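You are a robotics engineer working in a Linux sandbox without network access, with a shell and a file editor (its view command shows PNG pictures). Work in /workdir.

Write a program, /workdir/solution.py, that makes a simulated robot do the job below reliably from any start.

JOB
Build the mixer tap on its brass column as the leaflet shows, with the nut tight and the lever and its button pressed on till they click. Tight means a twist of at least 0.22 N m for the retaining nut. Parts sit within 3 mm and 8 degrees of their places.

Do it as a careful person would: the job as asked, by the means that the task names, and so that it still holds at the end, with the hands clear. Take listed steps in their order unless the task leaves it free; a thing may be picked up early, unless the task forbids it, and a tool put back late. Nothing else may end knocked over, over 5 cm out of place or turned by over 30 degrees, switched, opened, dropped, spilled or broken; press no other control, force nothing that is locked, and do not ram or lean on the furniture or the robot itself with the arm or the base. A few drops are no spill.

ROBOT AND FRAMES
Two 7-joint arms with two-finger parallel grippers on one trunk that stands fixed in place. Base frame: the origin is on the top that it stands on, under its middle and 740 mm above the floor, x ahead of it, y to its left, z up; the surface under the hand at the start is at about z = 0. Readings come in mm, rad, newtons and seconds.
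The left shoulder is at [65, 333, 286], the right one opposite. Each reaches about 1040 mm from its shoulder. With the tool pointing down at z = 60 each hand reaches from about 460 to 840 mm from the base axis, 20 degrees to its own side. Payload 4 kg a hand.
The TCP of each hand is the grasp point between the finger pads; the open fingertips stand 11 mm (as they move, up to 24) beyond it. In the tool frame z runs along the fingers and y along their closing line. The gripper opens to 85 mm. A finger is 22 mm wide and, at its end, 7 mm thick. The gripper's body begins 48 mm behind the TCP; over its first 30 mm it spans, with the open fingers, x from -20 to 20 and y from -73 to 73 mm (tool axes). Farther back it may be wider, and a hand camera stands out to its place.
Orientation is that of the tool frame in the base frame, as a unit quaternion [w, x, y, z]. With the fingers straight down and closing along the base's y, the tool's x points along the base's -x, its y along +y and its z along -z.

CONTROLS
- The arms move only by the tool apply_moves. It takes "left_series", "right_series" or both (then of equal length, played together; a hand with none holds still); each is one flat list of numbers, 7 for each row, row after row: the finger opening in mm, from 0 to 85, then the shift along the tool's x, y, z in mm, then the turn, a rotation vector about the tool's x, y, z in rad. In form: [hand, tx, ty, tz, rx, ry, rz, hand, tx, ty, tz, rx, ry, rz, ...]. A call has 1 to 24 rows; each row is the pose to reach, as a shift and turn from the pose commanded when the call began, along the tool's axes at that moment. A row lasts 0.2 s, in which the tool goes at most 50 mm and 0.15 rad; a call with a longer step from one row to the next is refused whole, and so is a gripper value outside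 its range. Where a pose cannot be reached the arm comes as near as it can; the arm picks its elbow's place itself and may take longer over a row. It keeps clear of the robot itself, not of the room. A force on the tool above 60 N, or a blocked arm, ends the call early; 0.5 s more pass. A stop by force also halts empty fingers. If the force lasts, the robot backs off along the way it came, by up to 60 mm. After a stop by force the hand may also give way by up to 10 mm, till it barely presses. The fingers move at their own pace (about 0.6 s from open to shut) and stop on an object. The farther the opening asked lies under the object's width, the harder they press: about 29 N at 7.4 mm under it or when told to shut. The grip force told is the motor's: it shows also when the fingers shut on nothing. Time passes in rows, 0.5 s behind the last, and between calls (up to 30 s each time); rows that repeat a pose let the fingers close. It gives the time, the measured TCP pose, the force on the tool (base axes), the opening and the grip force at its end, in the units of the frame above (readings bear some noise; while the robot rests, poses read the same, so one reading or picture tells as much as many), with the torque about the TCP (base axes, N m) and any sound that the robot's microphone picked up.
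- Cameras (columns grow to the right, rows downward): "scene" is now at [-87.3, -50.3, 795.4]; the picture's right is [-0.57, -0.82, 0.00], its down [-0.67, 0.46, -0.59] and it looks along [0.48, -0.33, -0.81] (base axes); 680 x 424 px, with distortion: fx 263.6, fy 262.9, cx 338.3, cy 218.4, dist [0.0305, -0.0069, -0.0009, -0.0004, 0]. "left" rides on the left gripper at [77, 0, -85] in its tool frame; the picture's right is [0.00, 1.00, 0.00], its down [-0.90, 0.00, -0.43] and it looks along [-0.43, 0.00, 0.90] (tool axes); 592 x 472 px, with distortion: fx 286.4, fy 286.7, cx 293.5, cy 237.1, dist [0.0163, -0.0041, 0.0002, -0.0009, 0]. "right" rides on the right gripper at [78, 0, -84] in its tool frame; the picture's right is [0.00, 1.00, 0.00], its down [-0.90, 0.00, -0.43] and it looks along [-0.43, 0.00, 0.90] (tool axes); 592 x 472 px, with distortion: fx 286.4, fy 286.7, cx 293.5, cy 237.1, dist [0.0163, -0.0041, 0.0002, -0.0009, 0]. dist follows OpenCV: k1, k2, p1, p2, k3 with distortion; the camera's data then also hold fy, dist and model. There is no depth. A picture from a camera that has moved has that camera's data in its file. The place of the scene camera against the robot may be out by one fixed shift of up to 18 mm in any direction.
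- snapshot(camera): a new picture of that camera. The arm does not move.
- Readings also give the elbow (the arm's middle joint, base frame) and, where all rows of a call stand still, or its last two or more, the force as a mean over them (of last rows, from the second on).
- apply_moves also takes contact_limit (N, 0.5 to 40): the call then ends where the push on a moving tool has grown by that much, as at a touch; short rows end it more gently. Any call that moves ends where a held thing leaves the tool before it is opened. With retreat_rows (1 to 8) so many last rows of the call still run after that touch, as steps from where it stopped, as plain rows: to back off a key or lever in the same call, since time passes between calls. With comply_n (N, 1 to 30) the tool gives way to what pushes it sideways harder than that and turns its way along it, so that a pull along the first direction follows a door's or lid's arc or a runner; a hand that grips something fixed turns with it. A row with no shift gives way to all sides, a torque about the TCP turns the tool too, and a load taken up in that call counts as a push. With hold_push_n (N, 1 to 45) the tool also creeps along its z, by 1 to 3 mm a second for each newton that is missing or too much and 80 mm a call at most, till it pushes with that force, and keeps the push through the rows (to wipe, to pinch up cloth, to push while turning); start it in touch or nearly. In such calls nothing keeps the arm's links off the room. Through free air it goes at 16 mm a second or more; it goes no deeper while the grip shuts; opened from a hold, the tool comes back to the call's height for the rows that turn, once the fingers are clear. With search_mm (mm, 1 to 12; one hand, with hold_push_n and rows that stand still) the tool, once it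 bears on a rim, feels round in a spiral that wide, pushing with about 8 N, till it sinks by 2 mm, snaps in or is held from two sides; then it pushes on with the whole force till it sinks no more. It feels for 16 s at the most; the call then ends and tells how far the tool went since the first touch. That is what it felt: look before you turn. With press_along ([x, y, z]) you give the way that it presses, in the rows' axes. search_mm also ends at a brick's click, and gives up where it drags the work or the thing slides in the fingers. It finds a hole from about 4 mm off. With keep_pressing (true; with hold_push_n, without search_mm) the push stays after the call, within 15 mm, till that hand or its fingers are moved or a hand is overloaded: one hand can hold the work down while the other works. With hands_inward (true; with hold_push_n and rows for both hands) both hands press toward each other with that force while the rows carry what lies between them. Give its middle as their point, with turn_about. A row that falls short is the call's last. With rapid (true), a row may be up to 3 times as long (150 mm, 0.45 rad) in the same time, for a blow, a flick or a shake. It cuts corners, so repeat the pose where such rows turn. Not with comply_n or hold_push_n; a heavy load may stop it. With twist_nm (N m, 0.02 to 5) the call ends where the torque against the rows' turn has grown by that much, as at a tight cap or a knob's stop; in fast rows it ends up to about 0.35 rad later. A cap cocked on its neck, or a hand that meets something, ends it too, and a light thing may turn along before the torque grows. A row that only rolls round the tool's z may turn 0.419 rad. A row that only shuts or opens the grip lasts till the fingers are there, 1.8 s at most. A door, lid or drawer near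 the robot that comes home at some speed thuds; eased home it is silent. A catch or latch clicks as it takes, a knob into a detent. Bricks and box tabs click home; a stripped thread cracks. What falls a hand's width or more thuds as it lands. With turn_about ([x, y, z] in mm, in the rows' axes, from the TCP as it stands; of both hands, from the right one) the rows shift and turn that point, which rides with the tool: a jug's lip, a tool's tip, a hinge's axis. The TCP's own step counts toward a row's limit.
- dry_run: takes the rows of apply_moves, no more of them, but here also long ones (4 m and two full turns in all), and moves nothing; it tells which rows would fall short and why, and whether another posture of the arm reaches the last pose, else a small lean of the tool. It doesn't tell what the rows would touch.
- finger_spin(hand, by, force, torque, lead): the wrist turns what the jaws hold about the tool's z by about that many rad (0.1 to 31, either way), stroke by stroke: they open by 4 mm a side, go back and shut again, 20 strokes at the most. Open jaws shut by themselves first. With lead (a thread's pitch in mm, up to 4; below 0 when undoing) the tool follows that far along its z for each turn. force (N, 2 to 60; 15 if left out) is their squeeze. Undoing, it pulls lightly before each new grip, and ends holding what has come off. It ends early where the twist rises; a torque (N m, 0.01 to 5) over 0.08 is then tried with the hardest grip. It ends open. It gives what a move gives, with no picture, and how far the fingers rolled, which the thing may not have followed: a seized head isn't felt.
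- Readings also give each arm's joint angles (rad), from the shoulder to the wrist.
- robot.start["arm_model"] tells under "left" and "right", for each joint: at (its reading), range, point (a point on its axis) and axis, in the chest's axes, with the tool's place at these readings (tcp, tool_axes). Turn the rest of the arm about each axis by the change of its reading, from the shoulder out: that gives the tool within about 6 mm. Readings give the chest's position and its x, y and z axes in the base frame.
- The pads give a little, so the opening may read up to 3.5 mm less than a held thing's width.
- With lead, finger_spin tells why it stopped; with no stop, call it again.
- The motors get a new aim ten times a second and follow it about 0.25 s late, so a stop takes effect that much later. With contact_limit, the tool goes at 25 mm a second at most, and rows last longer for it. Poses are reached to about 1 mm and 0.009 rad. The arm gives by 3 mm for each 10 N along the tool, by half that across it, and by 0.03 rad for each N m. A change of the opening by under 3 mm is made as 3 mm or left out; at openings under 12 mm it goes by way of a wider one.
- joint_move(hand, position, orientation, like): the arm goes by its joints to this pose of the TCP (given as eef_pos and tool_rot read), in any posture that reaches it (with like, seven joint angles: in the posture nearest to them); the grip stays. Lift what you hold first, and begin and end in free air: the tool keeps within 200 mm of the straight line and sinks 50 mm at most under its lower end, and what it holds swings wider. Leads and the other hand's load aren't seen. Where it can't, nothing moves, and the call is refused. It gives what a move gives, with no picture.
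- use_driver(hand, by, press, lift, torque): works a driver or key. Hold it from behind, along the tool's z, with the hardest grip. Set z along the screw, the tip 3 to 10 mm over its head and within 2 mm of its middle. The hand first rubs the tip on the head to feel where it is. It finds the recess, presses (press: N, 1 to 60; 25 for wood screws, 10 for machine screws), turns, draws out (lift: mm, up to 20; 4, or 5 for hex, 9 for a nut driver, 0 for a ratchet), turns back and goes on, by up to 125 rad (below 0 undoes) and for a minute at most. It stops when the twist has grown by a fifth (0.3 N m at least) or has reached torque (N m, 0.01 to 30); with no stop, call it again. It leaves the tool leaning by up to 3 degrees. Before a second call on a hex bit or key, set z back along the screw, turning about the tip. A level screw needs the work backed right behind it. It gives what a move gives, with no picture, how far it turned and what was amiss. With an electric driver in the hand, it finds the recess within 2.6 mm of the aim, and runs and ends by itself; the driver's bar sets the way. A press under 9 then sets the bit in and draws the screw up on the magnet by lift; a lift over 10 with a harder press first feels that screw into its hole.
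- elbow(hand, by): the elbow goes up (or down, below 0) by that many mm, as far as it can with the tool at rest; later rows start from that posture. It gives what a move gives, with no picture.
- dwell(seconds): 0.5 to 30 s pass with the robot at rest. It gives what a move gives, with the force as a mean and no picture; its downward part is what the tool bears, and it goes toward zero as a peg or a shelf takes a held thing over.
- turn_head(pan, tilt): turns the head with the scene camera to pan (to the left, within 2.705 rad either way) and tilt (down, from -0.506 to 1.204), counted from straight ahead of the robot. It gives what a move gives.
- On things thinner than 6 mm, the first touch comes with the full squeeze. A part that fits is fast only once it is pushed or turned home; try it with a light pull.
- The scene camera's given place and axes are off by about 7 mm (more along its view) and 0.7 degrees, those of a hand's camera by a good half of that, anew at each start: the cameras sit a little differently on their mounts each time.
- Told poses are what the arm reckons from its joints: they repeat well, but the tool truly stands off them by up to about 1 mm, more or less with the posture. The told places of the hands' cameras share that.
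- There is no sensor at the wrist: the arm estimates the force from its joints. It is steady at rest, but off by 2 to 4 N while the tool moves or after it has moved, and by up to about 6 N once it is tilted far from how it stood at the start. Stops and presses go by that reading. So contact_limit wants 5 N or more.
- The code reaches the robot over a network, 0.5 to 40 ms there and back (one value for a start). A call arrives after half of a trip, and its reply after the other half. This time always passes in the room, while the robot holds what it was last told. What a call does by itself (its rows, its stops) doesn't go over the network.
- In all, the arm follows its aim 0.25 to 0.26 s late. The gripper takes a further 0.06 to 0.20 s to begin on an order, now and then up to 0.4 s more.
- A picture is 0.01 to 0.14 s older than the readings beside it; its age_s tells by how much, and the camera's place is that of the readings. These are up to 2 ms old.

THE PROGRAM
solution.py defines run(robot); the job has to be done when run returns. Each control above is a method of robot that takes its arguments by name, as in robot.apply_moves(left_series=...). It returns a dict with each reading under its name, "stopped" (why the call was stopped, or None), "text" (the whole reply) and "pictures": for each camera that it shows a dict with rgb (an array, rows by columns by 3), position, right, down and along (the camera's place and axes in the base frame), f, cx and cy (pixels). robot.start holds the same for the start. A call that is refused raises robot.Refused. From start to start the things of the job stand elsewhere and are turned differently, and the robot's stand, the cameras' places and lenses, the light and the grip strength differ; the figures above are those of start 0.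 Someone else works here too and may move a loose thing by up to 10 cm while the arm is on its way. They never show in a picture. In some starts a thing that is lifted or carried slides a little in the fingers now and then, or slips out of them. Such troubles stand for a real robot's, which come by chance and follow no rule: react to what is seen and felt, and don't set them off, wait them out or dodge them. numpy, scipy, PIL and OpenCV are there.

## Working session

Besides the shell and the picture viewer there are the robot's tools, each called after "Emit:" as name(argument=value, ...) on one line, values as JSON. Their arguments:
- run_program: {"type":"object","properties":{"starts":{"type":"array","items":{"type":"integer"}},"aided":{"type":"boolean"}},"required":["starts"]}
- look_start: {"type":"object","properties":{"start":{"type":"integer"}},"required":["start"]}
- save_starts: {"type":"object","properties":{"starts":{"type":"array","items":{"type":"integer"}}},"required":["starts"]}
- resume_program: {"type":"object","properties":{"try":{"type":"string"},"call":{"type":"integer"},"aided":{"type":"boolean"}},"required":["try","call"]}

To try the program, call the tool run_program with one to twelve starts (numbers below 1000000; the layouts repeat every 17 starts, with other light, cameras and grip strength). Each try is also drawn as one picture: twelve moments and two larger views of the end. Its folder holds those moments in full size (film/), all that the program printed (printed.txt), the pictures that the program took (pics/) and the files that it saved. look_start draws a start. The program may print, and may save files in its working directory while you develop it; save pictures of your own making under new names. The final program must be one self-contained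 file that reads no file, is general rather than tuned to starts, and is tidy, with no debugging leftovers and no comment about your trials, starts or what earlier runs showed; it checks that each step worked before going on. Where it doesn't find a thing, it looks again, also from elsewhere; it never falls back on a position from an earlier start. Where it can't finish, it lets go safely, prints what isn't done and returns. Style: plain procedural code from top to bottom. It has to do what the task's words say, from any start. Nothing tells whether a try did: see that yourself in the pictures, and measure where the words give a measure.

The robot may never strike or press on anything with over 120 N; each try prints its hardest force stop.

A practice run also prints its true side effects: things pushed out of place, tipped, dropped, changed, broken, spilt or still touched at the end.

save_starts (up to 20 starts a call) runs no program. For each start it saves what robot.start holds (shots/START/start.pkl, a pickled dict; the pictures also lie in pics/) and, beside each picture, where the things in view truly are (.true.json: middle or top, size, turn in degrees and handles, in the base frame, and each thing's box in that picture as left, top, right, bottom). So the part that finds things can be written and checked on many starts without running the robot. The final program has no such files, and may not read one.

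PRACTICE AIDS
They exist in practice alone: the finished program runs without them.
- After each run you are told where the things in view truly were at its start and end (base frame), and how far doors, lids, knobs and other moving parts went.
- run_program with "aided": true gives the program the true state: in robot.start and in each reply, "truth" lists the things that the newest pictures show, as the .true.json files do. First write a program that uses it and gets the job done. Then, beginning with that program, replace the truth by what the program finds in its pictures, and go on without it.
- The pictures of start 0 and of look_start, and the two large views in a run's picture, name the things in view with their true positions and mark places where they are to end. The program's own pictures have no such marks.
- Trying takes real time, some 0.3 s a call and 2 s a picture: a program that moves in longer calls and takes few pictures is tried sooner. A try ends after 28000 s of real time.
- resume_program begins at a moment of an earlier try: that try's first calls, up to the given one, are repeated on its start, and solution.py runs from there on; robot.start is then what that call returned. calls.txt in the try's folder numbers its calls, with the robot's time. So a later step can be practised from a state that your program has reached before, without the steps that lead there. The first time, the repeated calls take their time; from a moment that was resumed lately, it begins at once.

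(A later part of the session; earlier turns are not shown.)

```bash
cd /workdir && cat src/j_grasp.py src/k_handle.py
```

```text
# ---------------------------------------------------------------- choosing a grip

HOVER = 75.0                    # how far from its grip the hand stops to look again


def grips(name):
    """Tool poses in the part's frame that hold it well, each with a cost."""
    width, low = PARTS[name]["grip"]
    found = []
    if name == "spout":
        along = unit(TUBE[1] - TUBE[0])
        for far, roll, lean, yaw in product((20, 35, 50, 65), np.arange(-0.8, 0.81, 0.2), (-0.2, 0, 0.2, 0.4, 0.6), (np.pi, 0)):
            axes = turn(along * roll) @ turn([0, -lean, 0]) @ down(yaw)
            position = TUBE[0] + along * far - axes[:, 2] * (fingertip(width) - 13)
            up, _, ahead = (np.array([-27, 0, 42]) - position - axes @ CAMERA_PLACE) @ axes @ turn([0, -CAMERA_TILT, 0])
            found.append((abs(far - 25) / 25 + 6 * (yaw == 0) + 2 * (up > 0.8 * ahead), (position, axes)))
        return found
    yaws = {"cartridge": np.arange(4) * np.pi / 2,
            "lever": np.add.outer([0, np.pi], np.arange(-0.5, 0.6, 0.25)).ravel()}.get(name, np.arange(24) * np.pi / 12)
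    for yaw, lean in product(yaws, np.arange(-0.8, 0.81, 0.1)):
        axes, aside = down(yaw, lean), np.clip(15 * lean, -6, 6)
        tips = UP * (low + (11 - abs(aside)) * abs(np.sin(lean))) - axes[:, 0] * aside
        found.append((abs(np.sin(yaw)) * (name == "lever"), (tips - axes[:, 2] * fingertip(width), axes)))
    return found


def approach_opening(name):
    return PARTS[name]["grip"][0] + (16.0 if name == "spout" else 12.0)


def way_cost(hand, way, balls, with_tap):
    """What it costs for the tool to come along these poses, from the last to the first: in strain, tilt and nearness."""
    cost = strain(hand, *way[0]) + 0.5 * min(strain(hand, *way[-1]), 20) + 4 * np.arccos(np.clip(-way[0][1][2, 2], -1, 1))
    if not np.isfinite(cost) or (balls_at(balls, way[:1])[0, :, 2] - balls[:, 3]).min() < 0:
        return np.inf
    room = clearance(balls, way, with_tap)
    return cost + max(14 - room, 0) / 3 if room > 1 else np.inf


def can_follow(hand, way):
    angles = [posture(hand, *tool) for tool in (way[0], way[-1])]
    return all(each is not None and abs(each[6]) < 2.9 for each in angles)


def choose_grip(name, lying, goals, rise):
    """The cheapest hand, grip and goal, or None. The part is to come down to one of its goals from rise over it."""
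    gap = clutter(state["views"], lying[0], part_balls(name, lying))
    balls = hand_balls(approach_opening(name))
    options = []
    for hand, (cost, grip) in product(goals, grips(name)):
        way = [backed(compose(lying, grip), distance) for distance in (0, 20, 45, HOVER)]
        way += [raised(way[-1], height) for height in (30, 70)]
        cost += way_cost(hand, way, balls, True)
        if np.isfinite(cost):
            room = gap(balls_at(balls, way), balls[:, 3]).min(axis=0)
            cost += np.clip(8 - room, 0, 20).sum() / 25 + np.clip(8 - room.min(), 0, 12) / 3
            cost += max(8 - clearance(part_balls(name, inverse(grip)), way[1:]), 0)
            cost += 5 * (1 - in_the_open(way[3][0] + way[3][1] @ CAMERA_PLACE, landmarks(name, lying)).mean())
            cost += sum(6 for other, tool in state["bad grips"] if other == hand and alike(tool, way[0]))
            options.append((cost, hand, grip, way))
    best = (np.inf, None)
    for cost, hand, grip, way in sorted(options, key=lambda option: option[0]):
        if cost > best[0]:
            break
        ways = [([raised(compose(goal, grip), part * rise) for part in (0, 0.3, 1)], goal) for goal in goals[hand]]
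        ends = [(cost + way_cost(hand, end, balls, False), end, goal) for end, goal in ways]
        for total, end, goal in sorted(ends, key=lambda each: each[0])[:3]:
            if total < best[0] and can_follow(hand, way) and can_follow(hand, end):
                best = (total, (hand, grip, goal))
    state['dbg_cost'] = best[0] #DBG
    return best[1]


def alike(one, other):
    return np.linalg.norm(one[0] - other[0]) < 12 and np.linalg.norm(rotvec(one[1].T @ other[1])) < 0.45


def seats(name, height):
    """For each hand, the poses that the part may have on the column."""
    yaws = [0] if name in KEYED else np.arange(16) * np.pi / 8
    return {hand: [(column + height * UP, turn(yaw * UP) @ state["front"]) for yaw in yaws]
            for hand, column in state["column"].items()}


def free_places(name):
    """For each hand, poses in which the part can stand on a bare piece of the bench, handy for the next grip."""
    points = ground((150, 480), (state["plate"][1] - 480, state["plate"][1] + 480), 10, 4)
    bare_bench = seen_empty(state["views"], points) & (gaps(points + 70 * UP) > 30) & (gaps(points) > 5)
    room = 10 * cv2.distanceTransform(np.pad(bare_bench, 1).astype(np.uint8), cv2.DIST_L2, 5)[1:-1, 1:-1]
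    tipped = turn([0, SPOUT_TIP, 0]) if name == "spout" else np.eye(3)
    shift = UP * 5.5 * (name == "spout")
    places = {}
    for hand in state["column"]:
        options = []
        for place, yaw in product(points[::3, ::3][room[::3, ::3] > 35], np.arange(12) * np.pi / 6):
            goal = (place * [1, 1, 0] + shift, turn(yaw * UP) @ tipped)
            balls = part_balls(name, goal)
            cells = np.clip(np.round((balls[:, :2] - points[0, 0, :2]) / 10).astype(int), 0, np.array(room.shape) - 1)
            spare = (room[cells[:, 0], cells[:, 1]] - balls[:, 3]).min()
            toward = shoulder(hand) - place
            awry = abs(wrap(yaw - bearing(toward))) * (name in KEYED)
            if spare > 12 and awry < 2.1:
                options.append((abs(np.hypot(*toward[:2]) - 340) / 40 + max(50 - spare, 0) / 10, yaw, goal))
        options.sort(key=lambda option: option[0])
        yaws = [option[1] for option in options]
        places[hand] = [options[yaws.index(yaw)][2] for yaw in set(yaws)]
    return places


# ---------------------------------------------------------------- handling a part
# A hold is the part's pose in the tool's frame.

def hub_outline(eye):
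    """The top face of the spout's hub, and its lower opening as it is seen through it."""
    opening = circle(22.5, 0, (0.3, 0.5, 1), count=96)
    through = opening[:, :2] + (eye[:2] - opening[:, :2]) * 42 / eye[2]
    return np.vstack([circle(22.5, 42, np.negative(GREYER)), circle(26.7, 42, GREYER), opening[np.hypot(*through.T) < 21]])


def slid(hold, numbers):
    """The spout's hold after it has slid forward and up, tipped between the pads and spun about its tube."""
    ahead = unit(np.cross([0, 1, 0], hold[1][:, 2]))
    shift = numbers[0] * ahead + numbers[1] * np.cross(ahead, [0, 1, 0])
    tip, spin = turn([0, numbers[2], 0]), turn(numbers[3] * unit(TUBE[1] - TUBE[0]))
    pads = UP * (fingertip(PARTS["spout"]["grip"][0]) - 13)
    return compose((pads + shift - tip @ pads, tip), compose(hold, (TUBE[0] - spin @ TUBE[0], spin)))


def sight_hub():
    """The spout's hold as a picture of its hub shows it; unchanged if the hub cannot be made out."""
    hold, view = state["held"]["pose"], look(state["held"]["hand"])
    tag('held', 'spout') #DBG
    numbers, met = fit([view], hub_outline, lambda values, _: (*compose(view["tool"], slid(hold, values)), None),
                       np.zeros(4), (20, 12, 8, 5, 3, 2, 2), (5, 5, 0.15, 0.15))
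    dbg('  hub', np.round(numbers[:2], 1), np.round(np.degrees(numbers[2:]), 1), round(met, 2)) #DBG
    return slid(hold, numbers) if met > 0.25 else hold


def come_to(name, hand, grip, lying, view):
    """Brings the open fingers round the part, looking once more on the way. Gives the part's pose."""
    travel(hand, *backed(compose(lying, grip), HOVER), approach_opening(name))
    hover = look(hand)
    tag('hover', name) #DBG
    state["views"].append(hover)
    position, axes, met = measure(name, [hover], *lying, lying_freedom(name))
    dbg(' hover', np.round(position - lying[0], 1), round(met, 2)) #DBG
    if met < 0.3 or np.linalg.norm(position - lying[0]) > 6:
        doubt(name, lying[0], 0.5)
        raise Trouble("the %s is no longer where it was" % name)
    if name in ("foot ring", "glide ring") and (footness([view, hover], position) > 0) != (name == "foot ring"):
        doubt(name, state.pop("last seen")[0])
        raise Trouble("that ring is not the %s" % name)
    lying = measure(name, [view, hover], position, axes, lying_freedom(name), (3, 2))[:2]
    truth_lying(name, lying) #DBG
    tool = compose(lying, grip)
    stop = follow(hand, line(pose(hand), backed(tool, 45)) + line(backed(tool, 45), tool, 4), contact_limit=7)
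    if stop and np.linalg.norm(pose(hand)[0] - tool[0]) > (5 if name == "spout" else 2):
        state["bad grips"].append((hand, tool))
        raise Trouble("a finger met something beside the %s" % name)
    if not stop:
        settle(hand, *tool)
    return lying


def take(name, hand, grip, lying):
    """Shuts the fingers on the part and lifts it."""
    width = set_opening(hand, 0)
    tool = pose(hand)
    dbg(' shut', width) #DBG
    if abs(width - PARTS[name]["grip"][0]) > 4:
        set_opening(hand, approach_opening(name))
        state["bad grips"].append((hand, tool))
        raise Trouble("the fingers did not close on the %s as they should" % name)
    hold = inverse(grip)
    hold = (hold[0] - tool[1].T @ (tool[0] - compose(lying, grip)[0]) * [1, 0, 1], hold[1])
    state["held"] = {"hand": hand, "name": name, "pose": hold}
    truth_hold() #DBG
    doubt(name, lying[0])
    go(hand, line(tool, backed(tool, 20), 7) + line(backed(tool, 20), backed(tool, HOVER), 20))


def pick_up(name, goals, rise):
    """Finds the part and takes it so that it can go to one of the goals. Gives that goal."""
    for _ in range(3):
        lying, view = locate(name)
        state["last seen"] = lying
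        choice = choose_grip(name, lying, goals, rise)
        direct = choice is not None
        choice = choice or choose_grip(name, lying, free_places(name), 100)
        if choice is None:
            doubt(name, state.pop("last seen")[0])
            raise Trouble("no hand can take the %s where it lies" % name)
        hand, grip, goal = choice
        dbg(' plan', hand, direct, round(state['dbg_cost'], 1), 'tilt', round(float(np.arccos(min(1, -compose(lying, grip)[1][2, 2]))), 2), np.round(grip[0])) #DBG
        take(name, hand, grip, come_to(name, hand, grip, lying, view))
        if direct:
            return goal
        set_down(goal)
    raise Trouble("the %s cannot be taken the right way round" % name)


def holding_at(goal, height=0.0):
    """The tool's pose with the held part this high over a goal."""
    return compose(raised(goal, height), inverse(state["held"]["pose"]))


def carried():
    """The pose of the held part."""
    return compose(pose(state["held"]["hand"]), state["held"]["pose"])


def height_over(goal):
    return carried()[0][2] - goal[0][2]


def lost():
    """Whether the fingers no longer hold the part."""
    held = state["held"]
    return abs(state["reply"][held["hand"] + "_width"] - PARTS[held["name"]]["grip"][0]) > 4


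def lower(goal, height, force=7):
    """Lowers the held part slowly to this height over a goal. Gives whether it met something on the way."""
    stop = follow(state["held"]["hand"], line(holding_at(goal, height_over(goal)), holding_at(goal, height), 1.7),
                  contact_limit=force)
    if lost():
        raise Trouble("the %s slipped out" % state["held"]["name"])
    return bool(stop)


def rise(hand, height):
    """Lifts the fingertips, and the underside of what they hold, to this height."""
    tool = pose(hand)
    climb = height + fingertip(state["opening"][hand]) + 8 - tool[0][2]
    if state["held"] and state["held"]["hand"] == hand:
        climb = max(climb, height - carried()[0][2])
    if climb > 0:
        clear = raised(tool, min(climb, 15))
        go(hand, line(tool, clear, 8) + line(clear, raised(tool, climb), 25))


def let_go(height):
    """Opens the fingers and lifts their tips to this height."""
    hand, name = state["held"]["hand"], state["held"]["name"]
    set_opening(hand, approach_opening(name))
    state["held"] = None
    rise(hand, height)


def set_down(goal):
    """Stands the held part on the bench."""
    hand = state["held"]["hand"]
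    travel(hand, *holding_at(goal, 70))
    go(hand, line(pose(hand), holding_at(goal, 35)))
    lower(goal, -15)
    state["last seen"] = (carried()[0] * [1, 1, 0] + goal[0] * UP, goal[1])
    state["doubts"] = [each for each in state["doubts"] if np.linalg.norm(each[1] - goal[0]) > 60]
    let_go(LOOSE_TOP)
```

```bash
cd /workdir && cat src/l_build.py src/m_start.py src/z_dev.py; cat dev.py; cat t_det.py t_detr.py t_leads.py
```

```text
# ---------------------------------------------------------------- building the tap

# The leaflet's steps: the part, the height of the tap when its turn comes, the height of its underside when it is on,
# and how much higher it may seem to come to rest (a part can sink in the fingers) without having caught on an edge.
STEPS = (("foot ring", 98, 20, 18), ("glide ring", 98, 32, 18), ("spout", 98, 40, 30), ("glide ring", 98, 82, 9),
         ("cartridge", 98, 82, 4.5), ("nut", 152, 95.5, 4.5), ("limiter ring", 152, 121, 5), ("dome", 152, 90, 12),
         ("lever", 152, 137.4, 9), ("button", 164.4, 160, 3))
DEEPEST = 53.0                  # a ring that is let go here slides down by itself; deeper, the knuckles meet the column
NUDGES = ((0, 0), (1.8, 0), (-1.8, 0), (0, 1.8), (0, -1.8))


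def line_up_spout(goal, height):
    """Brings the hub upright over the column, by looking at it."""
    held = state["held"]
    for _ in range(3):
        before, held["pose"] = held["pose"], sight_hub()
        settle(held["hand"], *holding_at(goal, height))
        if np.linalg.norm(before[0] - held["pose"][0]) < 1.5:
            return


def spout_enters(goal, entry):
    """Lowers the spout past the column's top and past its shoulder. Gives whether the hub came along."""
    for height in (entry - 8, entry - 26):
        if lower(goal, height):
            return False
        hub = compose(inverse(state["held"]["pose"]), sight_hub())
        dbg('  lag', round((hub[0] + 42 * hub[1][:, 2])[2] - 42, 1)) #DBG
        if (hub[0] + 42 * hub[1][:, 2])[2] > 42 + 4.5:
            return False
    return True


def insert(name, goal, slack, slides):
    """Lowers the held part onto the tap, a little to each side if it catches. Gives whether it is on."""
    hand, entry, clicks = state["held"]["hand"], state["top"] - goal[0][2], state["clicks"]
    heights = []
    for nudge in NUDGES:
        aim = (goal[0] + turn(bearing(pose(hand)[1][:, 0]) * UP)[:, :2] @ nudge, goal[1])
        if name == "spout":
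            line_up_spout(aim, entry + 14)
        settle(hand, *holding_at(aim, entry + 9))
        truth_hold() #DBG
        touched = name == "spout" and not spout_enters(aim, entry) or lower(aim, 0 if slides else -8)
        for force in (11, 15):
            if 2 < height_over(goal) <= slack and state["clicks"] == clicks:
                dbg(' again', round(height_over(goal), 1)) #DBG
                lower(aim, 0 if slides else -3, force)
        heights.append(height_over(goal))
        dbg(' lowered', touched, round(heights[-1], 1)) #DBG
        if heights[-1] > slack: look(hand); tag('down', name) #DBG
        if state["clicks"] > clicks or (touched or slides) and heights[-1] <= slack:
            return True
        if nudge == NUDGES[-1] and name != "button" and max(heights) < 8:
            return True
        rise(hand, state["top"] + 14)
        if not touched:
            break
    return False


def put_on(name, seat, slack):
    """Takes the part and puts it on the tap."""
    slides = seat < DEEPEST and name != "spout"
    depth = DEEPEST if slides else seat
    entry = state["top"] - depth
    goal = pick_up(name, seats(name, depth), entry + 14)
    hand = state["held"]["hand"]
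    travel(hand, *holding_at(goal, entry + (26 if name == "spout" else 16)))
    if not insert(name, goal, slack, slides):
        raise Trouble("the %s does not go on" % name)
    let_go(max(state["top"], seat + PARTS[name]["height"]) + 12)
    look(hand); tag('left', name) #DBG


def over_tap(height, opening):
    """The handiest hand, and its upright pose with the fingertips at this height on the column's axis."""
    options = [(strain(hand, column + UP * 200, down(yaw)) + 0.5 * state["parked"][hand], hand, column, down(yaw))
               for hand, column in state["column"].items() for yaw in bearing(state["front"][:, 0]) + np.arange(8) * np.pi / 4]
    _, hand, column, axes = min(options, key=lambda option: option[0])
    return hand, (column + UP * (height + fingertip(opening)), axes)


def tighten():
    """Screws the nut down till it is tight."""
    hand, tool = over_tap(103.5, 51)
    travel(hand, *raised(tool, 65), 66)
    if follow(hand, line(pose(hand), tool, 4), contact_limit=8):
        raise Trouble("the fingers did not get round the nut")
    settle(hand, *tool)
    stops = 0
    for _ in range(6):
        reply = call("finger_spin", hand=hand, by=12.0, force=20, torque=0.33, lead=0 if stops else 1.5)
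        dbg(' spin', reply['stopped'], reply.get('fingers rolled'), reply.get('strokes'), round(pose(hand)[0][2] - tool[0][2], 1), reply['text'][:0]) #DBG
        stops = stops + 1 if reply["stopped"] and "torque" in reply["stopped"] else 0
        if stops == 2:
            break
    state["opening"][hand] = 66
    set_opening(hand, 66)
    rise(hand, state["top"] + 12)
    if stops < 2:
        raise Trouble("the nut did not get tight")


def press_home(name, top, force, clicks):
    """Presses on the part with shut fingertips till it has clicked."""
    hand, tool = over_tap(top, 0)
    for push in (force, force + 10):
        if state["clicks"] > clicks:
            return
        travel(hand, *raised(tool, 25), 0)
        set_opening(hand, 0)
        follow(hand, line(pose(hand), raised(tool, -8), 2.5), contact_limit=6)
        dbg(' touch', round(pose(hand)[0][2] - tool[0][2], 1), state['clicks']) #DBG
        call("apply_moves", **series(hand, pose(hand), [pose(hand)] * 12, 0), hold_push_n=push)
        dbg(' pressed', round(pose(hand)[0][2] - tool[0][2], 1), state['clicks']) #DBG
        rise(hand, top + 20)
    if state["clicks"] == clicks:
        raise Trouble("the %s did not click" % name)


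def recover():
    """After a trouble: notes where a part was lost, lifts the hands, and stands a held part on the bench."""
    held = state["held"]
    if held and lost():
        state["last seen"] = (carried()[0] * [1, 1, 0], turn(bearing(carried()[1][:, 0]) * UP))
        state["held"], state["doubts"] = None, []
    for hand in HANDS:
        if not state["parked"][hand]:
            tool = pose(hand)
            if tool[0][2] < 100 and not held:
                move(hand, *backed(tool, HOVER), step=15)
            rise(hand, state["top"] + 14)
    if state["held"]:
        hand, grip = held["hand"], inverse(held["pose"])
        balls = hand_balls(approach_opening(held["name"]))
        goals = free_places(held["name"])[hand]
        set_down(min(goals, key=lambda goal: way_cost(hand, [raised(compose(goal, grip), z) for z in (2, 40, 100)], balls, True)))


def do_step(name, top, seat, slack):
    state.update({"top": top, "bad grips": [], "poor eyes": []})
    state.pop("last seen", None)
    clicks = state["clicks"]
    for tries_left in range(7, -1, -1):
        try:
            put_on(name, seat, slack)
            break
        except Trouble as trouble:
            if not tries_left or 'not found' in str(trouble):
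                raise
            print("Trying again, since %s." % trouble)
            recover()
    state["built"].append(name)
    state["top"] = max(top, seat + PARTS[name]["height"])
    if name == "nut":
        tighten()
    if name == "lever":
        press_home(name, 165.5, 26, clicks)
    if name == "button":
        press_home(name, 175, 14, clicks)


# ---------------------------------------------------------------- getting ready

def find_plate():
    """Finds the plate in the first pictures or, failing that, in new ones."""
    views = [as_view(camera, picture) for camera, picture in state["reply"]["pictures"].items()]
    score, middle, yaw = max((spot_plate(view) for view in views), key=lambda each: each[0])
    dbg('plate', round(score, 2), middle) #DBG
    for pan, tilt in product((0, -0.7, 0.7), (0.95, 0.7)):
        if score > 2.3:
            break
        for hand in HANDS:
            park(hand)
        call("turn_head", pan=pan, tilt=tilt)
        score, middle, yaw = max((spot_plate(look(camera)) for camera in ("scene",) + HANDS), key=lambda each: each[0])
    if score <= 2.3:
        raise Trouble("the plate with the column was not found")
    state["plate"], state["front"] = middle * [1, 1, 0], turn((yaw + np.pi) * UP)
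    state["leaflet"] = leaflet_block(state["plate"] + 65 * heading(yaw), yaw, 260)


def plate_views(hand, poses):
    views = []
    for tool in poses:
        if can_follow(hand, [tool]):
            travel(hand, *tool, 85)
            call("dwell", seconds=0.5)
            views.append(look(hand))
            tag('cal') #DBG
    return views


def calibrate(hand):
    """Looks at the plate from all round, to learn the column's place and how this hand's camera sits."""
    middle, yaw = state["plate"], bearing(-state["front"][:, 0])
    azimuth = bearing(middle - shoulder(hand))
    views = plate_views(hand, [(middle + 200 * UP, down(azimuth + roll)) for roll in (-2.4, -0.8, 0.8, 2.4)])
    state["offset"][hand] = told_offset(views)
    guesses = [middle] + [place for score, place, _ in map(spot_plate, views) if score > 1.5]
    guesses.append(np.median(guesses, axis=0))
    middle, yaw, mount, met = max((fit_plate(views, guess, yaw, np.zeros(6)) for guess in guesses), key=lambda each: each[3])
    if met > 0.5:
        state["plate"] = middle
        views += plate_views(hand, [(middle + height * UP - back * heading(yaw), down(yaw, lean))
                                    for height, lean, back in ((135, 0, 0), (150, 0.45, 30), (150, -0.3, 60))])
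        state["offset"][hand] = told_offset(views)
        middle, yaw, mount, met = fit_plate(views, middle, yaw, mount)
    dbg('cal', hand, len(views), np.round(middle, 1), round(met, 2), np.round(mount[:3], 1)) #DBG
    if met <= 0.5:
        raise Trouble("the %s camera does not show the plate's marks" % hand)
    state["mount"][hand], state["column"][hand] = mount, middle
    state["plate"], state["front"] = middle, turn((yaw + np.pi) * UP)
    return views


def get_ready(robot):
    state.update(robot=robot, reply=robot.start, model=robot.start["arm_model"], chest=np.array(robot.start["chest position"]),
                 opening=dict.fromkeys(HANDS, 85.0), mount=dict.fromkeys(HANDS + ("scene",), np.zeros(6)), column={}, bench={},
                 offset=dict.fromkeys(HANDS + ("scene",), np.zeros(3)), parked=dict.fromkeys(HANDS, False), built=[], top=STEPS[0][1], held=None, clicks=0)
    find_plate()
    for hand in HANDS:
        park(hand)
    views = []
    for hand in HANDS:
        if np.hypot(*(state["plate"] - shoulder(hand))[:2]) < 620:
            views += calibrate(hand)
    state["leaflet"] = find_leaflet(views)
    survey(320)
    state["leaflet"] = find_leaflet(views + state["views"])


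import pickle,time,resource
LOG=[]; CALLS=[0]; TRACE=[]; OUT=open('log.txt','w'); SUM=[]
RENAME={'spout':'swivel spout','cartridge':'mixer cartridge','nut':'retaining nut','dome':'cover dome','lever':'tap lever','button':'cover button'}
def dbg(*a): OUT.write(' '.join(map(str,a))+'\n'); OUT.flush()
_print=print
def print(*a): dbg(*a); SUM.append(' '.join(map(str,a))[:70])
def note(v): v['tag']=''; v['truth']=state.get('snap truth') or state['reply'].get('truth'); v['call']=CALLS[0]; LOG.append(v)
def tag(*a):
    LOG[-1]['tag']=' '.join(a[::-1])
    if state['held']: LOG[-1]['held']=dict(state['held'])
def true_held():
    h=state['held']; ts=[t for t in state['reply'].get('truth') or [] if t['name']==RENAME.get(h['name'],h['name'])]
    if not ts: return None
    tool=pose(h['hand']); t=min(ts,key=lambda t:np.linalg.norm(t['centre']-tool[0]))
    return tool[1].T@(t['centre']-tool[0]),t
def trace(name,r):
    CALLS[0]+=1
    if r.get('stopped') and name!='finger_spin' and 'changed by as much' not in r['stopped']: dbg('  STOP',CALLS[0],name,r['stopped'][:120])
    if r.get('heard'): dbg('  HEARD',CALLS[0],r['heard'])
    if name=='snapshot': state['snap truth']=r.get('truth')
    if 't' not in r: return
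    h=state.get('held')
    TRACE.append(dict(call=CALLS[0],name=name,t=r['t'],stopped=r.get('stopped'),heard=r.get('heard'),held=h and (h['hand'],h['name']),truth=h and r.get('truth'),
        **{k:(pose(k),r[k+'_width'],r[k+'_contact_force'],r[k+'_torque'],r[k+'_grip_force']) for k in HANDS}))
    for k in HANDS: state['q3']=max(state.get('q3',0),abs(r[k+'_joint angles'][2]))
    x=h and true_held()
    if x and state['opening'][h['hand']]==0:
        if 'c0' not in h: h['c0']=h['c1']=x[0]
        if np.linalg.norm(x[0]-h['c1'])>1.8:
            dbg('  SLID',CALLS[0],name,np.round(x[0]-h['c0'],1),'tilt',x[1]['tilt'],'z',x[1]['foot_top_z'],'w',r[h['hand']+'_width']); h['c1']=x[0]
def true_pose(t):
    n=t['name']; c=np.array(t['centre'],float); A=turn(np.radians(t['yaw']-90)*UP)
    if n=='swivel spout': A=A@turn([0,np.radians(t['tilt']),0]); return c-A@[73,0,39.5],A
    c[2]=t['foot_top_z'][0]
    if n=='tap lever': c=c-37*A[:,0]
    if n=='mixer cartridge': c=c-2*A[:,0]
    return c,A
def truth_lying(name,ly,label='lying'):
    ts=[t for t in state['reply'].get('truth') or [] if t['name']==RENAME.get(name,name)]
    if not ts: return
    t=min(ts,key=lambda t:np.linalg.norm(true_pose(t)[0]-ly[0])); p,A=true_pose(t)
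    dbg('  T',label,np.round(ly[0]-p,1),'tilt',round(float(np.degrees(np.arccos(min(1,ly[1][2,2]))))),t['tilt'],('yaw %.0f'%np.degrees(wrap(bearing(ly[1][:,0])-bearing(A[:,0]))) if name in KEYED else ''))
def truth_hold(): h=state['held']; truth_lying(h['name'],compose(pose(h['hand']),h['pose']),'hold')
def save():
    log=[{k:(cv2.imencode('.png',x)[1] if k=='rgb' else x) for k,x in v.items() if k in('camera','rgb','told','lens','dist','tool','width','tag','truth','call','held','bench')} for v in LOG]
    pickle.dump(dict(log=log,trace=TRACE,**{k:state.get(k) for k in('mount','offset','column','front','model','chest','plate','leaflet')}),open('data.pkl','wb'))
def run(robot):
    np.set_printoptions(precision=2,suppress=True); t0=time.time()
    try:
        get_ready(robot)
        for step in STEPS:
            dbg('==',step[0],'call',CALLS[0],'t',state['reply']['t'],'q3',state['q3']); state['q3']=0
            do_step(*step)
        dbg('DONE')
    except Trouble as e:
        dbg('FAILED',e)
    except Exception:
        import traceback; dbg('CRASH',traceback.format_exc()[-900:])
    finally:
        save()
    try:
        if not state['held']:
            for hand in HANDS: park(hand)
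    except Trouble as e: dbg('FAILED park',e)
    dbg('calls',CALLS[0],'pics',len(LOG),'q3',state['q3'],'t',state['reply']['t'],'real',round(time.time()-t0),'cpu',round(time.process_time()),'MB',resource.getrusage(0).ru_maxrss//1024)
import pickle,json,glob,time,sys
for f in sorted(glob.glob('/workdir/src/[a-s]_*.py')): exec(compile(open(f).read(),f,'exec'))
from mont import mont
np.set_printoptions(precision=2,suppress=True,linewidth=200)
def fresh():
    state.setdefault('bench',{})
    state.update(mount={c:np.zeros(6) for c in ('left','right','scene')},offset={c:np.zeros(3) for c in ('left','right','scene')})
fresh()
def load(f):
    d=pickle.load(open(f,'rb'))
    d['log']=[View(v,rgb=cv2.imdecode(v['rgb'],1)) for v in d['log']]
    state.update(model=d['model'],chest=d['chest'])
    L=d['log']
    for a,b in zip(L,L[1:]):
        if a.get('truth') is not None and b.get('truth'):
            a['truth']=a['truth']+[t for t in b['truth'] if t['foot_top_z'][0]<10 and not any(u['name']==t['name'] and (t['name']!='glide ring' or np.linalg.norm(np.subtract(u['centre'],t['centre']))<30) for u in a['truth'])]
    return d
def bgr(v): return np.ascontiguousarray(v['rgb'][:,:,::-1])

RUNS=sorted(glob.glob('/workdir/runs/00[89]_*/data.pkl'),key=lambda f:int(f.split('start')[1].split('/')[0]))
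def draw(v,pts,size=400,margin=20,extra=None,box=None):
    px=project(v,pts); 
    if box is None:
        c=(px.max(0)+px.min(0))/2; r=(px.max(0)-px.min(0)).max()/2+margin
    else: c,r=box
    k=size/(2*r); M=np.array([[k,0,size/2-k*c[0]],[0,k,size/2-k*c[1]]])
    im=cv2.warpAffine(np.clip(shades(v)[:,:,2::-1]*[100,120,100],0,255).astype(np.uint8),M,(size,size),flags=cv2.INTER_CUBIC)
    for p in px@M[:,:2].T+M[:,2]: cv2.circle(im,(int(p[0]*8),int(p[1]*8)),8,(255,0,255),-1,cv2.LINE_AA,3)
    if extra is not None:
        for p in extra@M[:,:2].T+M[:,2]: cv2.circle(im,(int(p[0]*8),int(p[1]*8)),8,(0,255,255),-1,cv2.LINE_AA,3)
    return im
from scipy.optimize import least_squares
def geofit(views,outline,placed,guess,reaches,prior):
    """outline(x,eye)->(rows,visible); everything may depend on x"""
    x=np.array(guess,float); guess=x.copy(); prior=np.array(prior,float)
    for reach in reaches:
        E=[]
        for v in views:
            p,A,m=placed(x,v); eye=A.T@(camera_pose(v,m)[0]-p)
            rows,vis=outline(x,eye); vis=vis&in_sight(v,p+rows[:,:3]@A.T)
            if not vis.any(): continue
            r=rows[vis]; px=project(v,p+r[:,:3]@A.T,m); n=left_of(px,project(v,p+(r[:,:3]+0.1*r[:,3:6])@A.T,m))
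            o,s=find_edges(v,px,n,r[:,6:],reach); E.append((v,eye,vis,px+n*o[:,None],n,np.clip((s-0.04)/0.12,0,1)))
        def res(x):
            out=[]
            for v,eye,vis,f,n,w in E:
                p,A,m=placed(x,v); r=outline(x,eye)[0][vis]
                out.append(w*np.sum((project(v,p+r[:,:3]@A.T,m)-f)*n,1))
            return np.concatenate(out+[(x-guess)/prior*0.3])
        s=least_squares(res,x,loss='cauchy',f_scale=max(0.4,reach/4),x_scale=prior,max_nfev=12); x=s.x
    r=s.fun[:-len(x)]
    return x,float(np.median(np.abs(r))),E

import os
CAL=pickle.load(open('/workdir/cal.pkl','rb'))
_cache={}
def layout(i):
    if i not in _cache: _cache[i]=load(RUNS[i])
    d=_cache[i]; fresh(); state['bench']={}; state.update(model=d['model'],chest=d['chest'])
    state['column']={}
    for h,(c,yaw,m) in CAL[i].items(): state['mount'][h]=m; state['column'][h]=c; state['front']=turn((yaw+np.pi)*UP); state['plate']=c
    state.update(built=[],top=98,held=None,parked={h:True for h in HANDS},leaflet=leaflet_block(state['plate']+[65,0,0],0,260))
    for v in d['log']: 
        if v['tag'] in('cal','survey'): colours(v)
    return d
def seen_truth(d,v,name):
    ts=[t for t in (v['truth'] or []) if t['name']==name] or d['truth'][name]
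    return min(ts,key=lambda t:np.linalg.norm(project(v,np.array(t['centre']))-[293,190]))
def crop(v,c,r,size=300,gain=1):
    px=project(v,np.array(c,float)); k=size/(2*r*286/np.linalg.norm(camera_pose(v)[0]-c)); M=np.array([[k,0,size/2-k*px[0]],[0,k,size/2-k*px[1]]])
    return cv2.warpAffine(np.clip(shades(v)[:,:,2::-1]*[100,120,100]*gain,0,255).astype(np.uint8),M,(size,size),flags=cv2.INTER_CUBIC)
def true_pose(t):
    n=t['name']; c=np.array(t['centre'],float); A=turn(np.radians(t['yaw']-90)*UP)
    if n=='swivel spout': A=A@turn([0,np.radians(t['tilt']),0]); return c-A@[73,0,39.5],A
    c[2]=t['foot_top_z'][0]
    if n=='tap lever': c=c-37*A[:,0]
    if n=='mixer cartridge': c=c-2*A[:,0]
    return c,A
NAMES={'foot ring': 'foot ring', 'glide ring': 'glide ring', 'swivel spout': 'spout', 'mixer cartridge': 'cartridge', 'retaining nut': 'nut', 'limiter ring': 'limiter ring', 'cover dome': 'dome', 'tap lever': 'lever', 'cover button': 'button'}

def dbg(*a): print(*a)
def trace(*a): pass
def note(*a): pass
def tag(*a): pass
def run_data(r):
    f=glob.glob(f'/workdir/runs/{r}*/data.pkl')[0]; d=load(f); state['bench']={}
    state.update({k:d[k] for k in('mount','column','front','plate','leaflet')}); state.update(built=[],top=98,held=None,parked={h:True for h in HANDS},doubts=[]); state['poor eyes']=[]; state['bad grips']=[]
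    for v in d['log']:
        if v['tag'] in('cal',''): colours(v)
    fresh(); state['mount']=dict(d['mount'])
    if d.get('offset'): state['offset']=d['offset']
    else: recal(d,f)
    return d
def recal(d,f):
    g=f.replace('data.pkl','recal.pkl')
    if not os.path.exists(g):
        out={}
        for h in d['column']:
            V=[v for v in d['log'] if v['camera']==h and v['tag']=='cal']; state['offset'][h]=told_offset(V)
            out[h]=(state['offset'][h],)+fit_plate(V,d['column'][h]-state['offset'][h]*[1,1,0],bearing(-state['front'][:,0]),d['mount'][h])
        pickle.dump(out,open(g,'wb'))
    for h,(e,c,yaw,m,met) in pickle.load(open(g,'rb')).items(): state['offset'][h]=e; state['column'][h]=c; state['mount'][h]=m
PLATE={}
def plate_true(start):
    if not PLATE:
        for i in range(17):
            c=np.mean([x[0] for x in CAL[i].values()],0); PLATE[i]=np.array([round((c[0]-35)/50)*50+35,round((c[1]-15)/50)*50+15,0.])
    return PLATE[start%17]
def shot(s):
    r=pickle.load(open(f'/workdir/shots/{s}/start.pkl','rb')); fresh(); state['bench']={}; state['reply']=r
    return [as_view(c,p) for c,p in r['pictures'].items()]
def all_runs(first=8):
    """yields (label, data) with state set up"""
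    for i in range(17):
        if first>9: break
        d=layout(i); state['doubts']=[]; state['views']=[v for v in d['log'] if v['camera'] in CAL[i]]
        state['leaflet']=find_leaflet([v for v in state['views'] if v['tag'] in('cal','survey')])
        d['views']=state['views']; yield f'L{i}',d
        _cache.pop(i)
    for f in sorted(glob.glob('/workdir/runs/0*/data.pkl')):
        r=f.split('/')[3]
        if int(r[:3])<max(first,23): continue
        d=run_data(r)
        if not d['column']: continue
        d['views']=[v for v in d['log'] if v['camera'] in d['column']]; yield r[1:3]+'_'+r.split('start')[1],d
def lk_crop(d,i,n,size=220):
    v=d['log'][i]; eye=camera_pose(v)[0]; t=min([t for t in v['truth'] if NAMES.get(t['name'])==n],key=lambda t:np.hypot(*(t['centre']-eye)[:2])); c=np.array(t['centre'])
    R={'lever':65,'spout':115,'button':25,'cartridge':38,'limiter ring':30}.get(n,45)
    im=crop(v,c,R,size); px=project(v,c); r=R*286/np.linalg.norm(eye-c); k=size/(2*r); M=np.array([[k,0,size/2-k*px[0]],[0,k,size/2-k*px[1]]])
    return np.vstack([im,cv2.cvtColor((cv2.warpAffine(likeness(v,PARTS[n]['tint']),M,(size,size))*255).astype(np.uint8),8)])
def get(lab):
    return layout(int(lab[1:])) if lab[0]=='L' else run_data('0%s_start%s'%tuple(lab.split('_')))
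exec(open('dev.py').read())
# close-view detection: true score and best false score
part=int(sys.argv[1]); want=sys.argv[2:]
res=[]
for k,(lab,d) in enumerate(all_runs()):
    if k%2!=part: continue
    for i,v in enumerate(d['log']):
        if v['camera'] not in state['column'] or not v.get('truth') or v.get('held') or v['tag'].endswith(('shut','hover','left')): continue
        eye=camera_pose(v)[0]
        if eye[2]>345 or eye[2]<170: continue
        state['built']=['spout'] if any(t['name']=='swivel spout' and abs(t['centre'][2]-78)<5 for t in v['truth']) else []
        for t in v['truth']:
            n=NAMES.get(t['name'])
            if not n or (want and n.split()[0] not in want) or t['foot_top_z'][0]>10 or t['tilt']>30: continue
            p,A=true_pose(t)
            if np.hypot(*(p-eye)[:2])>0.45*eye[2] or (n!='spout' and eye[2]>290): continue
            L=landmarks(n,(p,A))
            if not in_sight(v,L).all() or in_the_open(eye,L).mean()<0.8: continue
            f=sightings(n,v,*[(m-160,m+160) for m in p[:2]])
            same=[true_pose(u)[0] for u in v['truth'] if NAMES.get(u['name'])==n or (n.endswith(('t ring','e ring')) and u['name'] in('foot ring','glide ring'))]
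            tr=[e for e in f if np.hypot(*(e[1]-p)[:2])<8]; fa=[e for e in f if min(np.hypot(*(e[1]-q)[:2]) for q in same)>8]
            yaw=abs(wrap(bearing(tr[0][2][:,0])-bearing(A[:,0]))) if tr and n in KEYED else 0
            res.append((n,lab,i,tr[0][0] if tr else 0,fa[0][0] if fa else 0,np.hypot(*(tr[0][1]-p)[:2]) if tr else 0,yaw,np.hypot(*(p-eye)[:2])/eye[2],p))
pickle.dump(res,open(f'v/det{part}.pkl','wb'))
exec(open('dev.py').read())
lim=float(sys.argv[1]) if sys.argv[1:] else 9
R=sum([pickle.load(open(f'v/det{p}.pkl','rb')) for p in (0,1)],[])
for n in PARTS:
    r=[e for e in R if e[0]==n and e[7]<lim]
    if not r: continue
    print(n,len(r),'true',np.percentile([e[3] for e in r],[5,25,50]),'low',[f'{e[1]}:{e[2]} {e[3]:.2f}' for e in sorted(r,key=lambda e:e[3])[:5]],'\n    false',[f'{e[1]}:{e[2]} {e[4]:.2f}' for e in sorted(r,key=lambda e:-e[4])[:3]],'err',np.percentile([e[5] for e in r],[50,95]),'yaw',np.percentile([e[6] for e in r],[50,95,100]))
exec(open('dev.py').read())
for r in sys.argv[1:]:
    d=get(r); L=d['log']
    if not d['column']: continue
    first=min([i for i,v in enumerate(L) if 'inspect' in v['tag']],default=len(L)); last=max(i for i,v in enumerate(L) if v['tag']=='cal')
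    state['views']=L[last+1:first]; out=[]; t0=time.time()
    T={}
    for v in L[:first]:
        for t in v['truth'] or []:
            if t['name'] in NAMES: T[(NAMES[t['name']],tuple(np.round(np.array(t['centre'])/8)))]=true_pose(t)[0] if t['tilt']<45 else np.array(t['centre'])
    for name in PARTS:
        F=[]
        for s,p,A in leads(name):
            if all(np.hypot(*(p-q)[:2])>22 for _,q in F): F.append((s,p))
        for (n,_),c in T.items():
            if n==name:
                k=[i for i,(s,p) in enumerate(F) if np.hypot(*(p-c)[:2])<20]
                out.append(f"{name[:4]}:"+(f"{k[0]}({F[k[0]][0]:.2f})" if k else 'MISS')+f"/{len(F)}")
    print(r,len(state['views']),' '.join(out),f'{time.time()-t0:.0f}s',flush=True)
```

```bash
cd /workdir && export OMP_NUM_THREADS=1 && ls runs | tail -40 && (timeout 560 python t_det.py 0 > v/det0.txt 2>&1 & timeout 560 python t_det.py 1 > v/det1.txt 2>&1; wait); cat v/det0.txt v/det1.txt | tail; python t_detr.py
```

```text
015_start12
016_start12
017_start12
018_start12
019_start12
020_start12
021_start12
022_start12
023_start12
023_start16
023_start4
023_start5
023_start7
023_start9
024_start12
024_start5
025_start100
025_start101
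025_start102
025_start103
025_start104
025_start105
025_start106
025_start107
025_start108
025_start109
025_start110
025_start111
029_start112
029_start113
029_start114
029_start115
029_start116
029_start117
029_start118
029_start119
029_start120
029_start121
029_start122
029_start123
foot ring 40 true [0.57 0.64 0.8 ] low ['25_110:28 0.33', '23_9:18 0.56', '29_115:20 0.57', '29_116:27 0.58', 'L3:32 0.58'] 
    false ['25_107:23 0.28', 'L1:34 0.03', '25_103:28 0.02'] err [0.88 1.97] yaw [0. 0. 0.]
glide ring 87 true [0.71 0.91 0.97] low ['29_115:20 0.62', '29_115:34 0.66', '25_110:26 0.67', '25_110:56 0.70', '25_111:47 0.71'] 
    false ['L9:18 0.10', 'L11:36 0.06', '25_101:38 0.03'] err [0.83 1.97] yaw [0. 0. 0.]
spout 39 true [0.32 0.44 0.54] low ['25_110:44 0.26', 'L7:37 0.28', 'L8:30 0.33', 'L6:37 0.34', 'L6:36 0.35'] 
    false ['L14:33 0.17', 'L14:32 0.14', 'L5:33 0.13'] err [1.68 3.09] yaw [0.01 0.03 0.03]
cartridge 60 true [0.15 0.42 0.48] low ['23_7:25 0.12', '25_109:27 0.14', 'L2:30 0.14', 'L9:17 0.15', 'L7:33 0.15'] 
    false ['L10:8 0.03', '29_112:37 0.03', 'L10:24 0.03'] err [1.2  2.42] yaw [0.01 2.91 3.14]
nut 37 true [0.62 0.76 0.8 ] low ['29_118:47 0.55', 'L4:22 0.58', '25_111:60 0.63', 'L11:4 0.69', 'L1:7 0.70'] 
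    false ['L1:11 0.08', 'L1:7 0.07', 'L11:4 0.07'] err [1.2  1.99] yaw [0. 0. 0.]
limiter ring 33 true [0.54 0.92 0.96] low ['L6:37 0.19', 'L6:36 0.31', '25_101:78 0.69', '29_112:43 0.83', 'L3:30 0.85'] 
    false ['L0:34 0.00', 'L2:38 0.00', 'L4:38 0.00'] err [0.8  1.75] yaw [0. 0. 0.]
dome 37 true [0.58 0.75 0.83] low ['L9:14 0.00', '23_7:3 0.49', 'L4:7 0.61', 'L3:24 0.65', 'L4:11 0.67'] 
    false ['L9:14 0.93', 'L7:30 0.46', 'L8:21 0.45'] err [1.03 2.59] yaw [0. 0. 0.]
lever 49 true [0.4  0.65 0.74] low ['L15:28 0.06', 'L3:18 0.24', 'L2:32 0.40', 'L13:6 0.41', '29_115:7 0.47'] 
    false ['25_102:3 0.40', 'L0:4 0.37', '29_115:6 0.15'] err [1.07 2.12] yaw [0.01 0.08 0.35]
button 63 true [0.54 0.67 0.86] low ['29_112:4 0.52', 'L3:24 0.52', '23_5:4 0.53', '29_112:3 0.54', '24_12:27 0.54'] 
    false ['L10:17 0.12', 'L10:21 0.11', 'L14:22 0.10'] err [1.06 2.29] yaw [0. 0. 0.]
```

```bash
cd /workdir && export OMP_NUM_THREADS=1 && (timeout 500 python t_leads.py 25_100 25_101 25_102 25_103 25_104 25_105 29_112 29_115 > v/l0.txt 2>&1 & timeout 500 python t_leads.py 25_106 25_107 25_108 25_109 25_110 25_111 29_116 29_118 > v/l1.txt 2>&1; wait); cat v/l0.txt v/l1.txt; for s in 113 114 117 119 120 121 122 123; do echo "--- $s"; tail -n 12 runs/029_start$s/log.txt; done
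```

```text
25_100 9 foot:2(0.92)/5 glid:1(0.99)/5 glid:0(1.00)/5 spou:0(0.65)/6 cart:0(0.60)/1 nut:0(0.86)/3 limi:0(0.99)/1 dome:0(0.79)/6 leve:0(0.74)/12 butt:0(0.73)/1 17s
25_101 9 foot:2(0.95)/9 glid:0(0.99)/8 glid:1(0.99)/8 spou:0(0.45)/10 cart:0(0.51)/1 nut:0(0.65)/6 limi:0(0.96)/1 dome:3(0.48)/8 leve:0(0.74)/12 butt:0(1.00)/1 15s
25_102 9 foot:2(0.92)/5 glid:1(0.99)/5 glid:0(1.00)/5 spou:MISS/12 cart:0(0.21)/1 nut:0(0.91)/4 limi:0(0.98)/1 dome:0(0.86)/5 leve:0(0.83)/8 butt:0(1.00)/1 15s
25_103 9 foot:2(0.93)/6 glid:0(0.99)/6 glid:1(0.98)/6 spou:0(0.58)/7 cart:0(0.70)/1 nut:0(0.94)/3 limi:0(0.96)/1 dome:0(0.91)/8 leve:0(0.81)/4 butt:0(0.99)/1 13s
25_104 0 foot:MISS/0 glid:MISS/0 glid:MISS/0 spou:MISS/0 cart:MISS/0 nut:MISS/0 limi:MISS/0 dome:MISS/0 leve:MISS/0 butt:MISS/0 0s
Traceback (most recent call last):
  File "/workdir/t_leads.py", line 3, in <module>
    d=get(r); L=d['log']
  File "<string>", line 132, in get
  File "<string>", line 86, in run_data
IndexError: list index out of range
25_107 9 foot:2(0.88)/5 glid:1(0.99)/5 glid:0(0.99)/5 spou:0(0.71)/7 cart:0(0.50)/1 nut:0(0.83)/4 limi:0(0.95)/1 dome:0(0.82)/9 leve:0(0.80)/10 butt:0(1.00)/1 15s
25_108 10 foot:2(0.85)/6 glid:1(0.98)/5 glid:0(0.99)/5 spou:0(0.39)/7 cart:0(0.45)/1 nut:0(0.72)/3 limi:0(0.11)/1 dome:0(0.71)/8 leve:0(0.70)/8 butt:0(1.00)/1 16s
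25_109 10 foot:2(0.93)/7 glid:1(0.99)/7 glid:0(1.00)/7 spou:0(0.66)/8 cart:0(0.51)/1 nut:0(0.83)/3 limi:0(0.98)/1 dome:0(0.77)/6 leve:0(0.73)/10 butt:0(1.00)/1 15s
25_110 10 foot:1(0.92)/8 glid:2(0.95)/8 glid:0(0.98)/8 spou:0(0.51)/10 cart:0(0.40)/1 nut:0(0.69)/8 limi:0(0.97)/1 dome:0(0.78)/11 leve:0(0.72)/11 butt:0(1.00)/1 18s
25_111 10 foot:1(0.91)/7 glid:0(0.99)/7 glid:2(0.87)/7 spou:0(0.62)/10 cart:0(0.41)/1 nut:0(0.92)/5 limi:0(0.98)/1 dome:2(0.57)/7 leve:0(0.74)/16 butt:0(0.99)/1 18s
29_116 10 foot:2(0.95)/5 glid:0(0.99)/5 glid:1(0.99)/5 spou:0(0.56)/15 cart:0(0.78)/1 nut:0(0.89)/4 limi:0(0.98)/1 dome:0(0.93)/7 leve:0(0.80)/13 butt:0(1.00)/1 19s
29_118 11 foot:0(0.95)/7 glid:0(0.99)/7 glid:2(0.83)/7 spou:0(0.62)/18 cart:0(0.58)/1 nut:0(0.62)/6 limi:0(0.93)/1 dome:0(0.72)/11 leve:0(0.67)/12 butt:0(0.99)/2 18s
--- 113
 lowered False -0.9
== glide ring call 156 t 317.6 q3 0.866
 inspect glide ring [106.   5.   0.] ['0.98 [106.   4.]']
 plan left True 1.1 tilt 0.1 [ 0.  0. 22.]
 hover [0.5 0.1 0. ] 0.94
 footness 7.58 0.192 0.081
  T lying [-0.  -0.5  0. ] tilt 0 0 
 shut 56.1
  T hold [-0.1 -0.2 -0.1] tilt 0 0 
  T hold [ 0.3  0.6 -0.4] tilt 0 0 
 lowered False -0.7
== spout call 181 t 423.4 q3 0.602
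--- 114
plate 3.0 [385. -45.  20.]
untwist right [ 2.  -0.1  2.   1.8  0.1  1.4 -0. ]
cal left 7 [385.  -35.7   0. ] 0.98 [ 1.4 -2.6 -0.3]
untwist left [ 0.7  0.   0.8  1.8 -0.   1.4  0.1]
cal right 7 [384.5 -34.8   0. ] 0.98 [-0.1 -2.  -6.5]
joint move right [ 228. -472.  320.]
== foot ring call 113 t 177.7 q3 1.967
--- 117
 lowered False -0.5
== glide ring call 95 t 182.0 q3 0.609
 inspect glide ring [ 139. -176.    0.] ['0.99 [ 140. -175.]']
 plan right True 3.4 tilt 0.3 [ 1.  1. 23.]
 hover [-0.4  0.4  0. ] 0.95
 footness 7.53 0.146 0.061
  T lying [-0.4 -0.   0. ] tilt 0 0 
 shut 56.8
  T hold [-0.3 -0.1  0. ] tilt 0 0 
  T hold [-0.3  0.8 -0.3] tilt 0 1 
 lowered False 0.0
== spout call 117 t 225.2 q3 0.607
--- 119
Trying again, since the spout is no longer where it was.
 inspect spout [ 270. -178.   21.] ['0.35 [ 273. -178.]']
 plan right True 20.0 tilt 0.95 [55.  4. 41.]
 hover [ 3.3  7.3 -1.3] 0.36
Trying again, since the spout is no longer where it was.
 inspect spout [ 273. -178.   23.] []
 inspect spout [ 278. -360.   25.] []
 inspect spout [ 510. -225.   25.] []
 inspect spout [ 259. -203.   24.] []
 inspect spout [ 506. -403.   25.] []
 inspect spout [ 434. -217.   25.] []
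untwist right [-1.1  0.5 -1.6  1.7  0.5  1.5 -0.5]
--- 120
  T lying [-1.  -0.5  0.9] tilt 13 13 yaw 1
 shut 20.6
  T hold [-0.1 -0.2  0.7] tilt 13 13 yaw -0
  hub [-0.3 -1.9] [-0.2  0.3] 0.42
  hub [-0.2  0.2] [ 0.2 -1.5] 0.53
  T hold [-0.5  1.5 -2.9] tilt 0 2 yaw 1
  hub [0.1 1.1] [-1.   0.4] 0.45
  lag 0.1
  hub [-0.  -2.9] [3.  1.2] 0.48
  lag 0.1
 lowered True 0.3
== glide ring call 203 t 573.5 q3 0.534
--- 121
  hub [1.9 3.5] [-6.3  1.7] 0.39
  lag -2.9
 lowered True 40.8
Trying again, since the spout does not go on.
 inspect spout [269.  16.   6.] ['0.55 [271.  17.]']
 plan right True 3.1 tilt 0.23 [59.  0. 43.]
 hover [ 0.5 -0.5 -2.2] 0.67
  T lying [0.4 0.1 3.3] tilt 13 13 yaw 0
 shut 21.2
  T hold [ 0.1 -0.3  3.5] tilt 13 13 yaw 1
  hub [ 0.5 -4.1] [ 0.3 -0.9] 0.46
  hub [0.  0.4] [-0.1 -0.1] 0.52
--- 122
 lowered False -0.4
== glide ring call 94 t 136.2 q3 0.726
 inspect glide ring [ 156. -335.    0.] ['0.90 [ 158. -337.]']
 plan right True 5.6 tilt 0.6 [ 6. -2. 24.]
 hover [ 0.2 -0.   0. ] 0.68
 footness 7.97 0.069 0.166
  T lying [ 0.9 -0.5  0. ] tilt 0 0 
 shut 56.0
  T hold [ 0.7 -1.2  0. ] tilt 0 0 
  T hold [ 1.5 -1.   0.6] tilt 0 0 
 lowered False 0.2
== spout call 116 t 176.7 q3 0.347
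--- 123
plate 3.0 [377.5 -35.   20. ]
cal left 7 [385.2 -34.5   0. ] 1.0 [0.5 3.6 9.7]
cal right 7 [385.3 -34.2   0. ] 0.99 [-2.8 -3.3 -0.7]
untwist right [-0.9  0.1 -1.   1.7  0.1  1.4 -0.1]
untwist left [ 1.8 -0.2  1.6  1.8  0.2  1.4 -0.2]
joint move right [ 228. -472.  320.]
== foot ring call 115 t 168.1 q3 1.667
```

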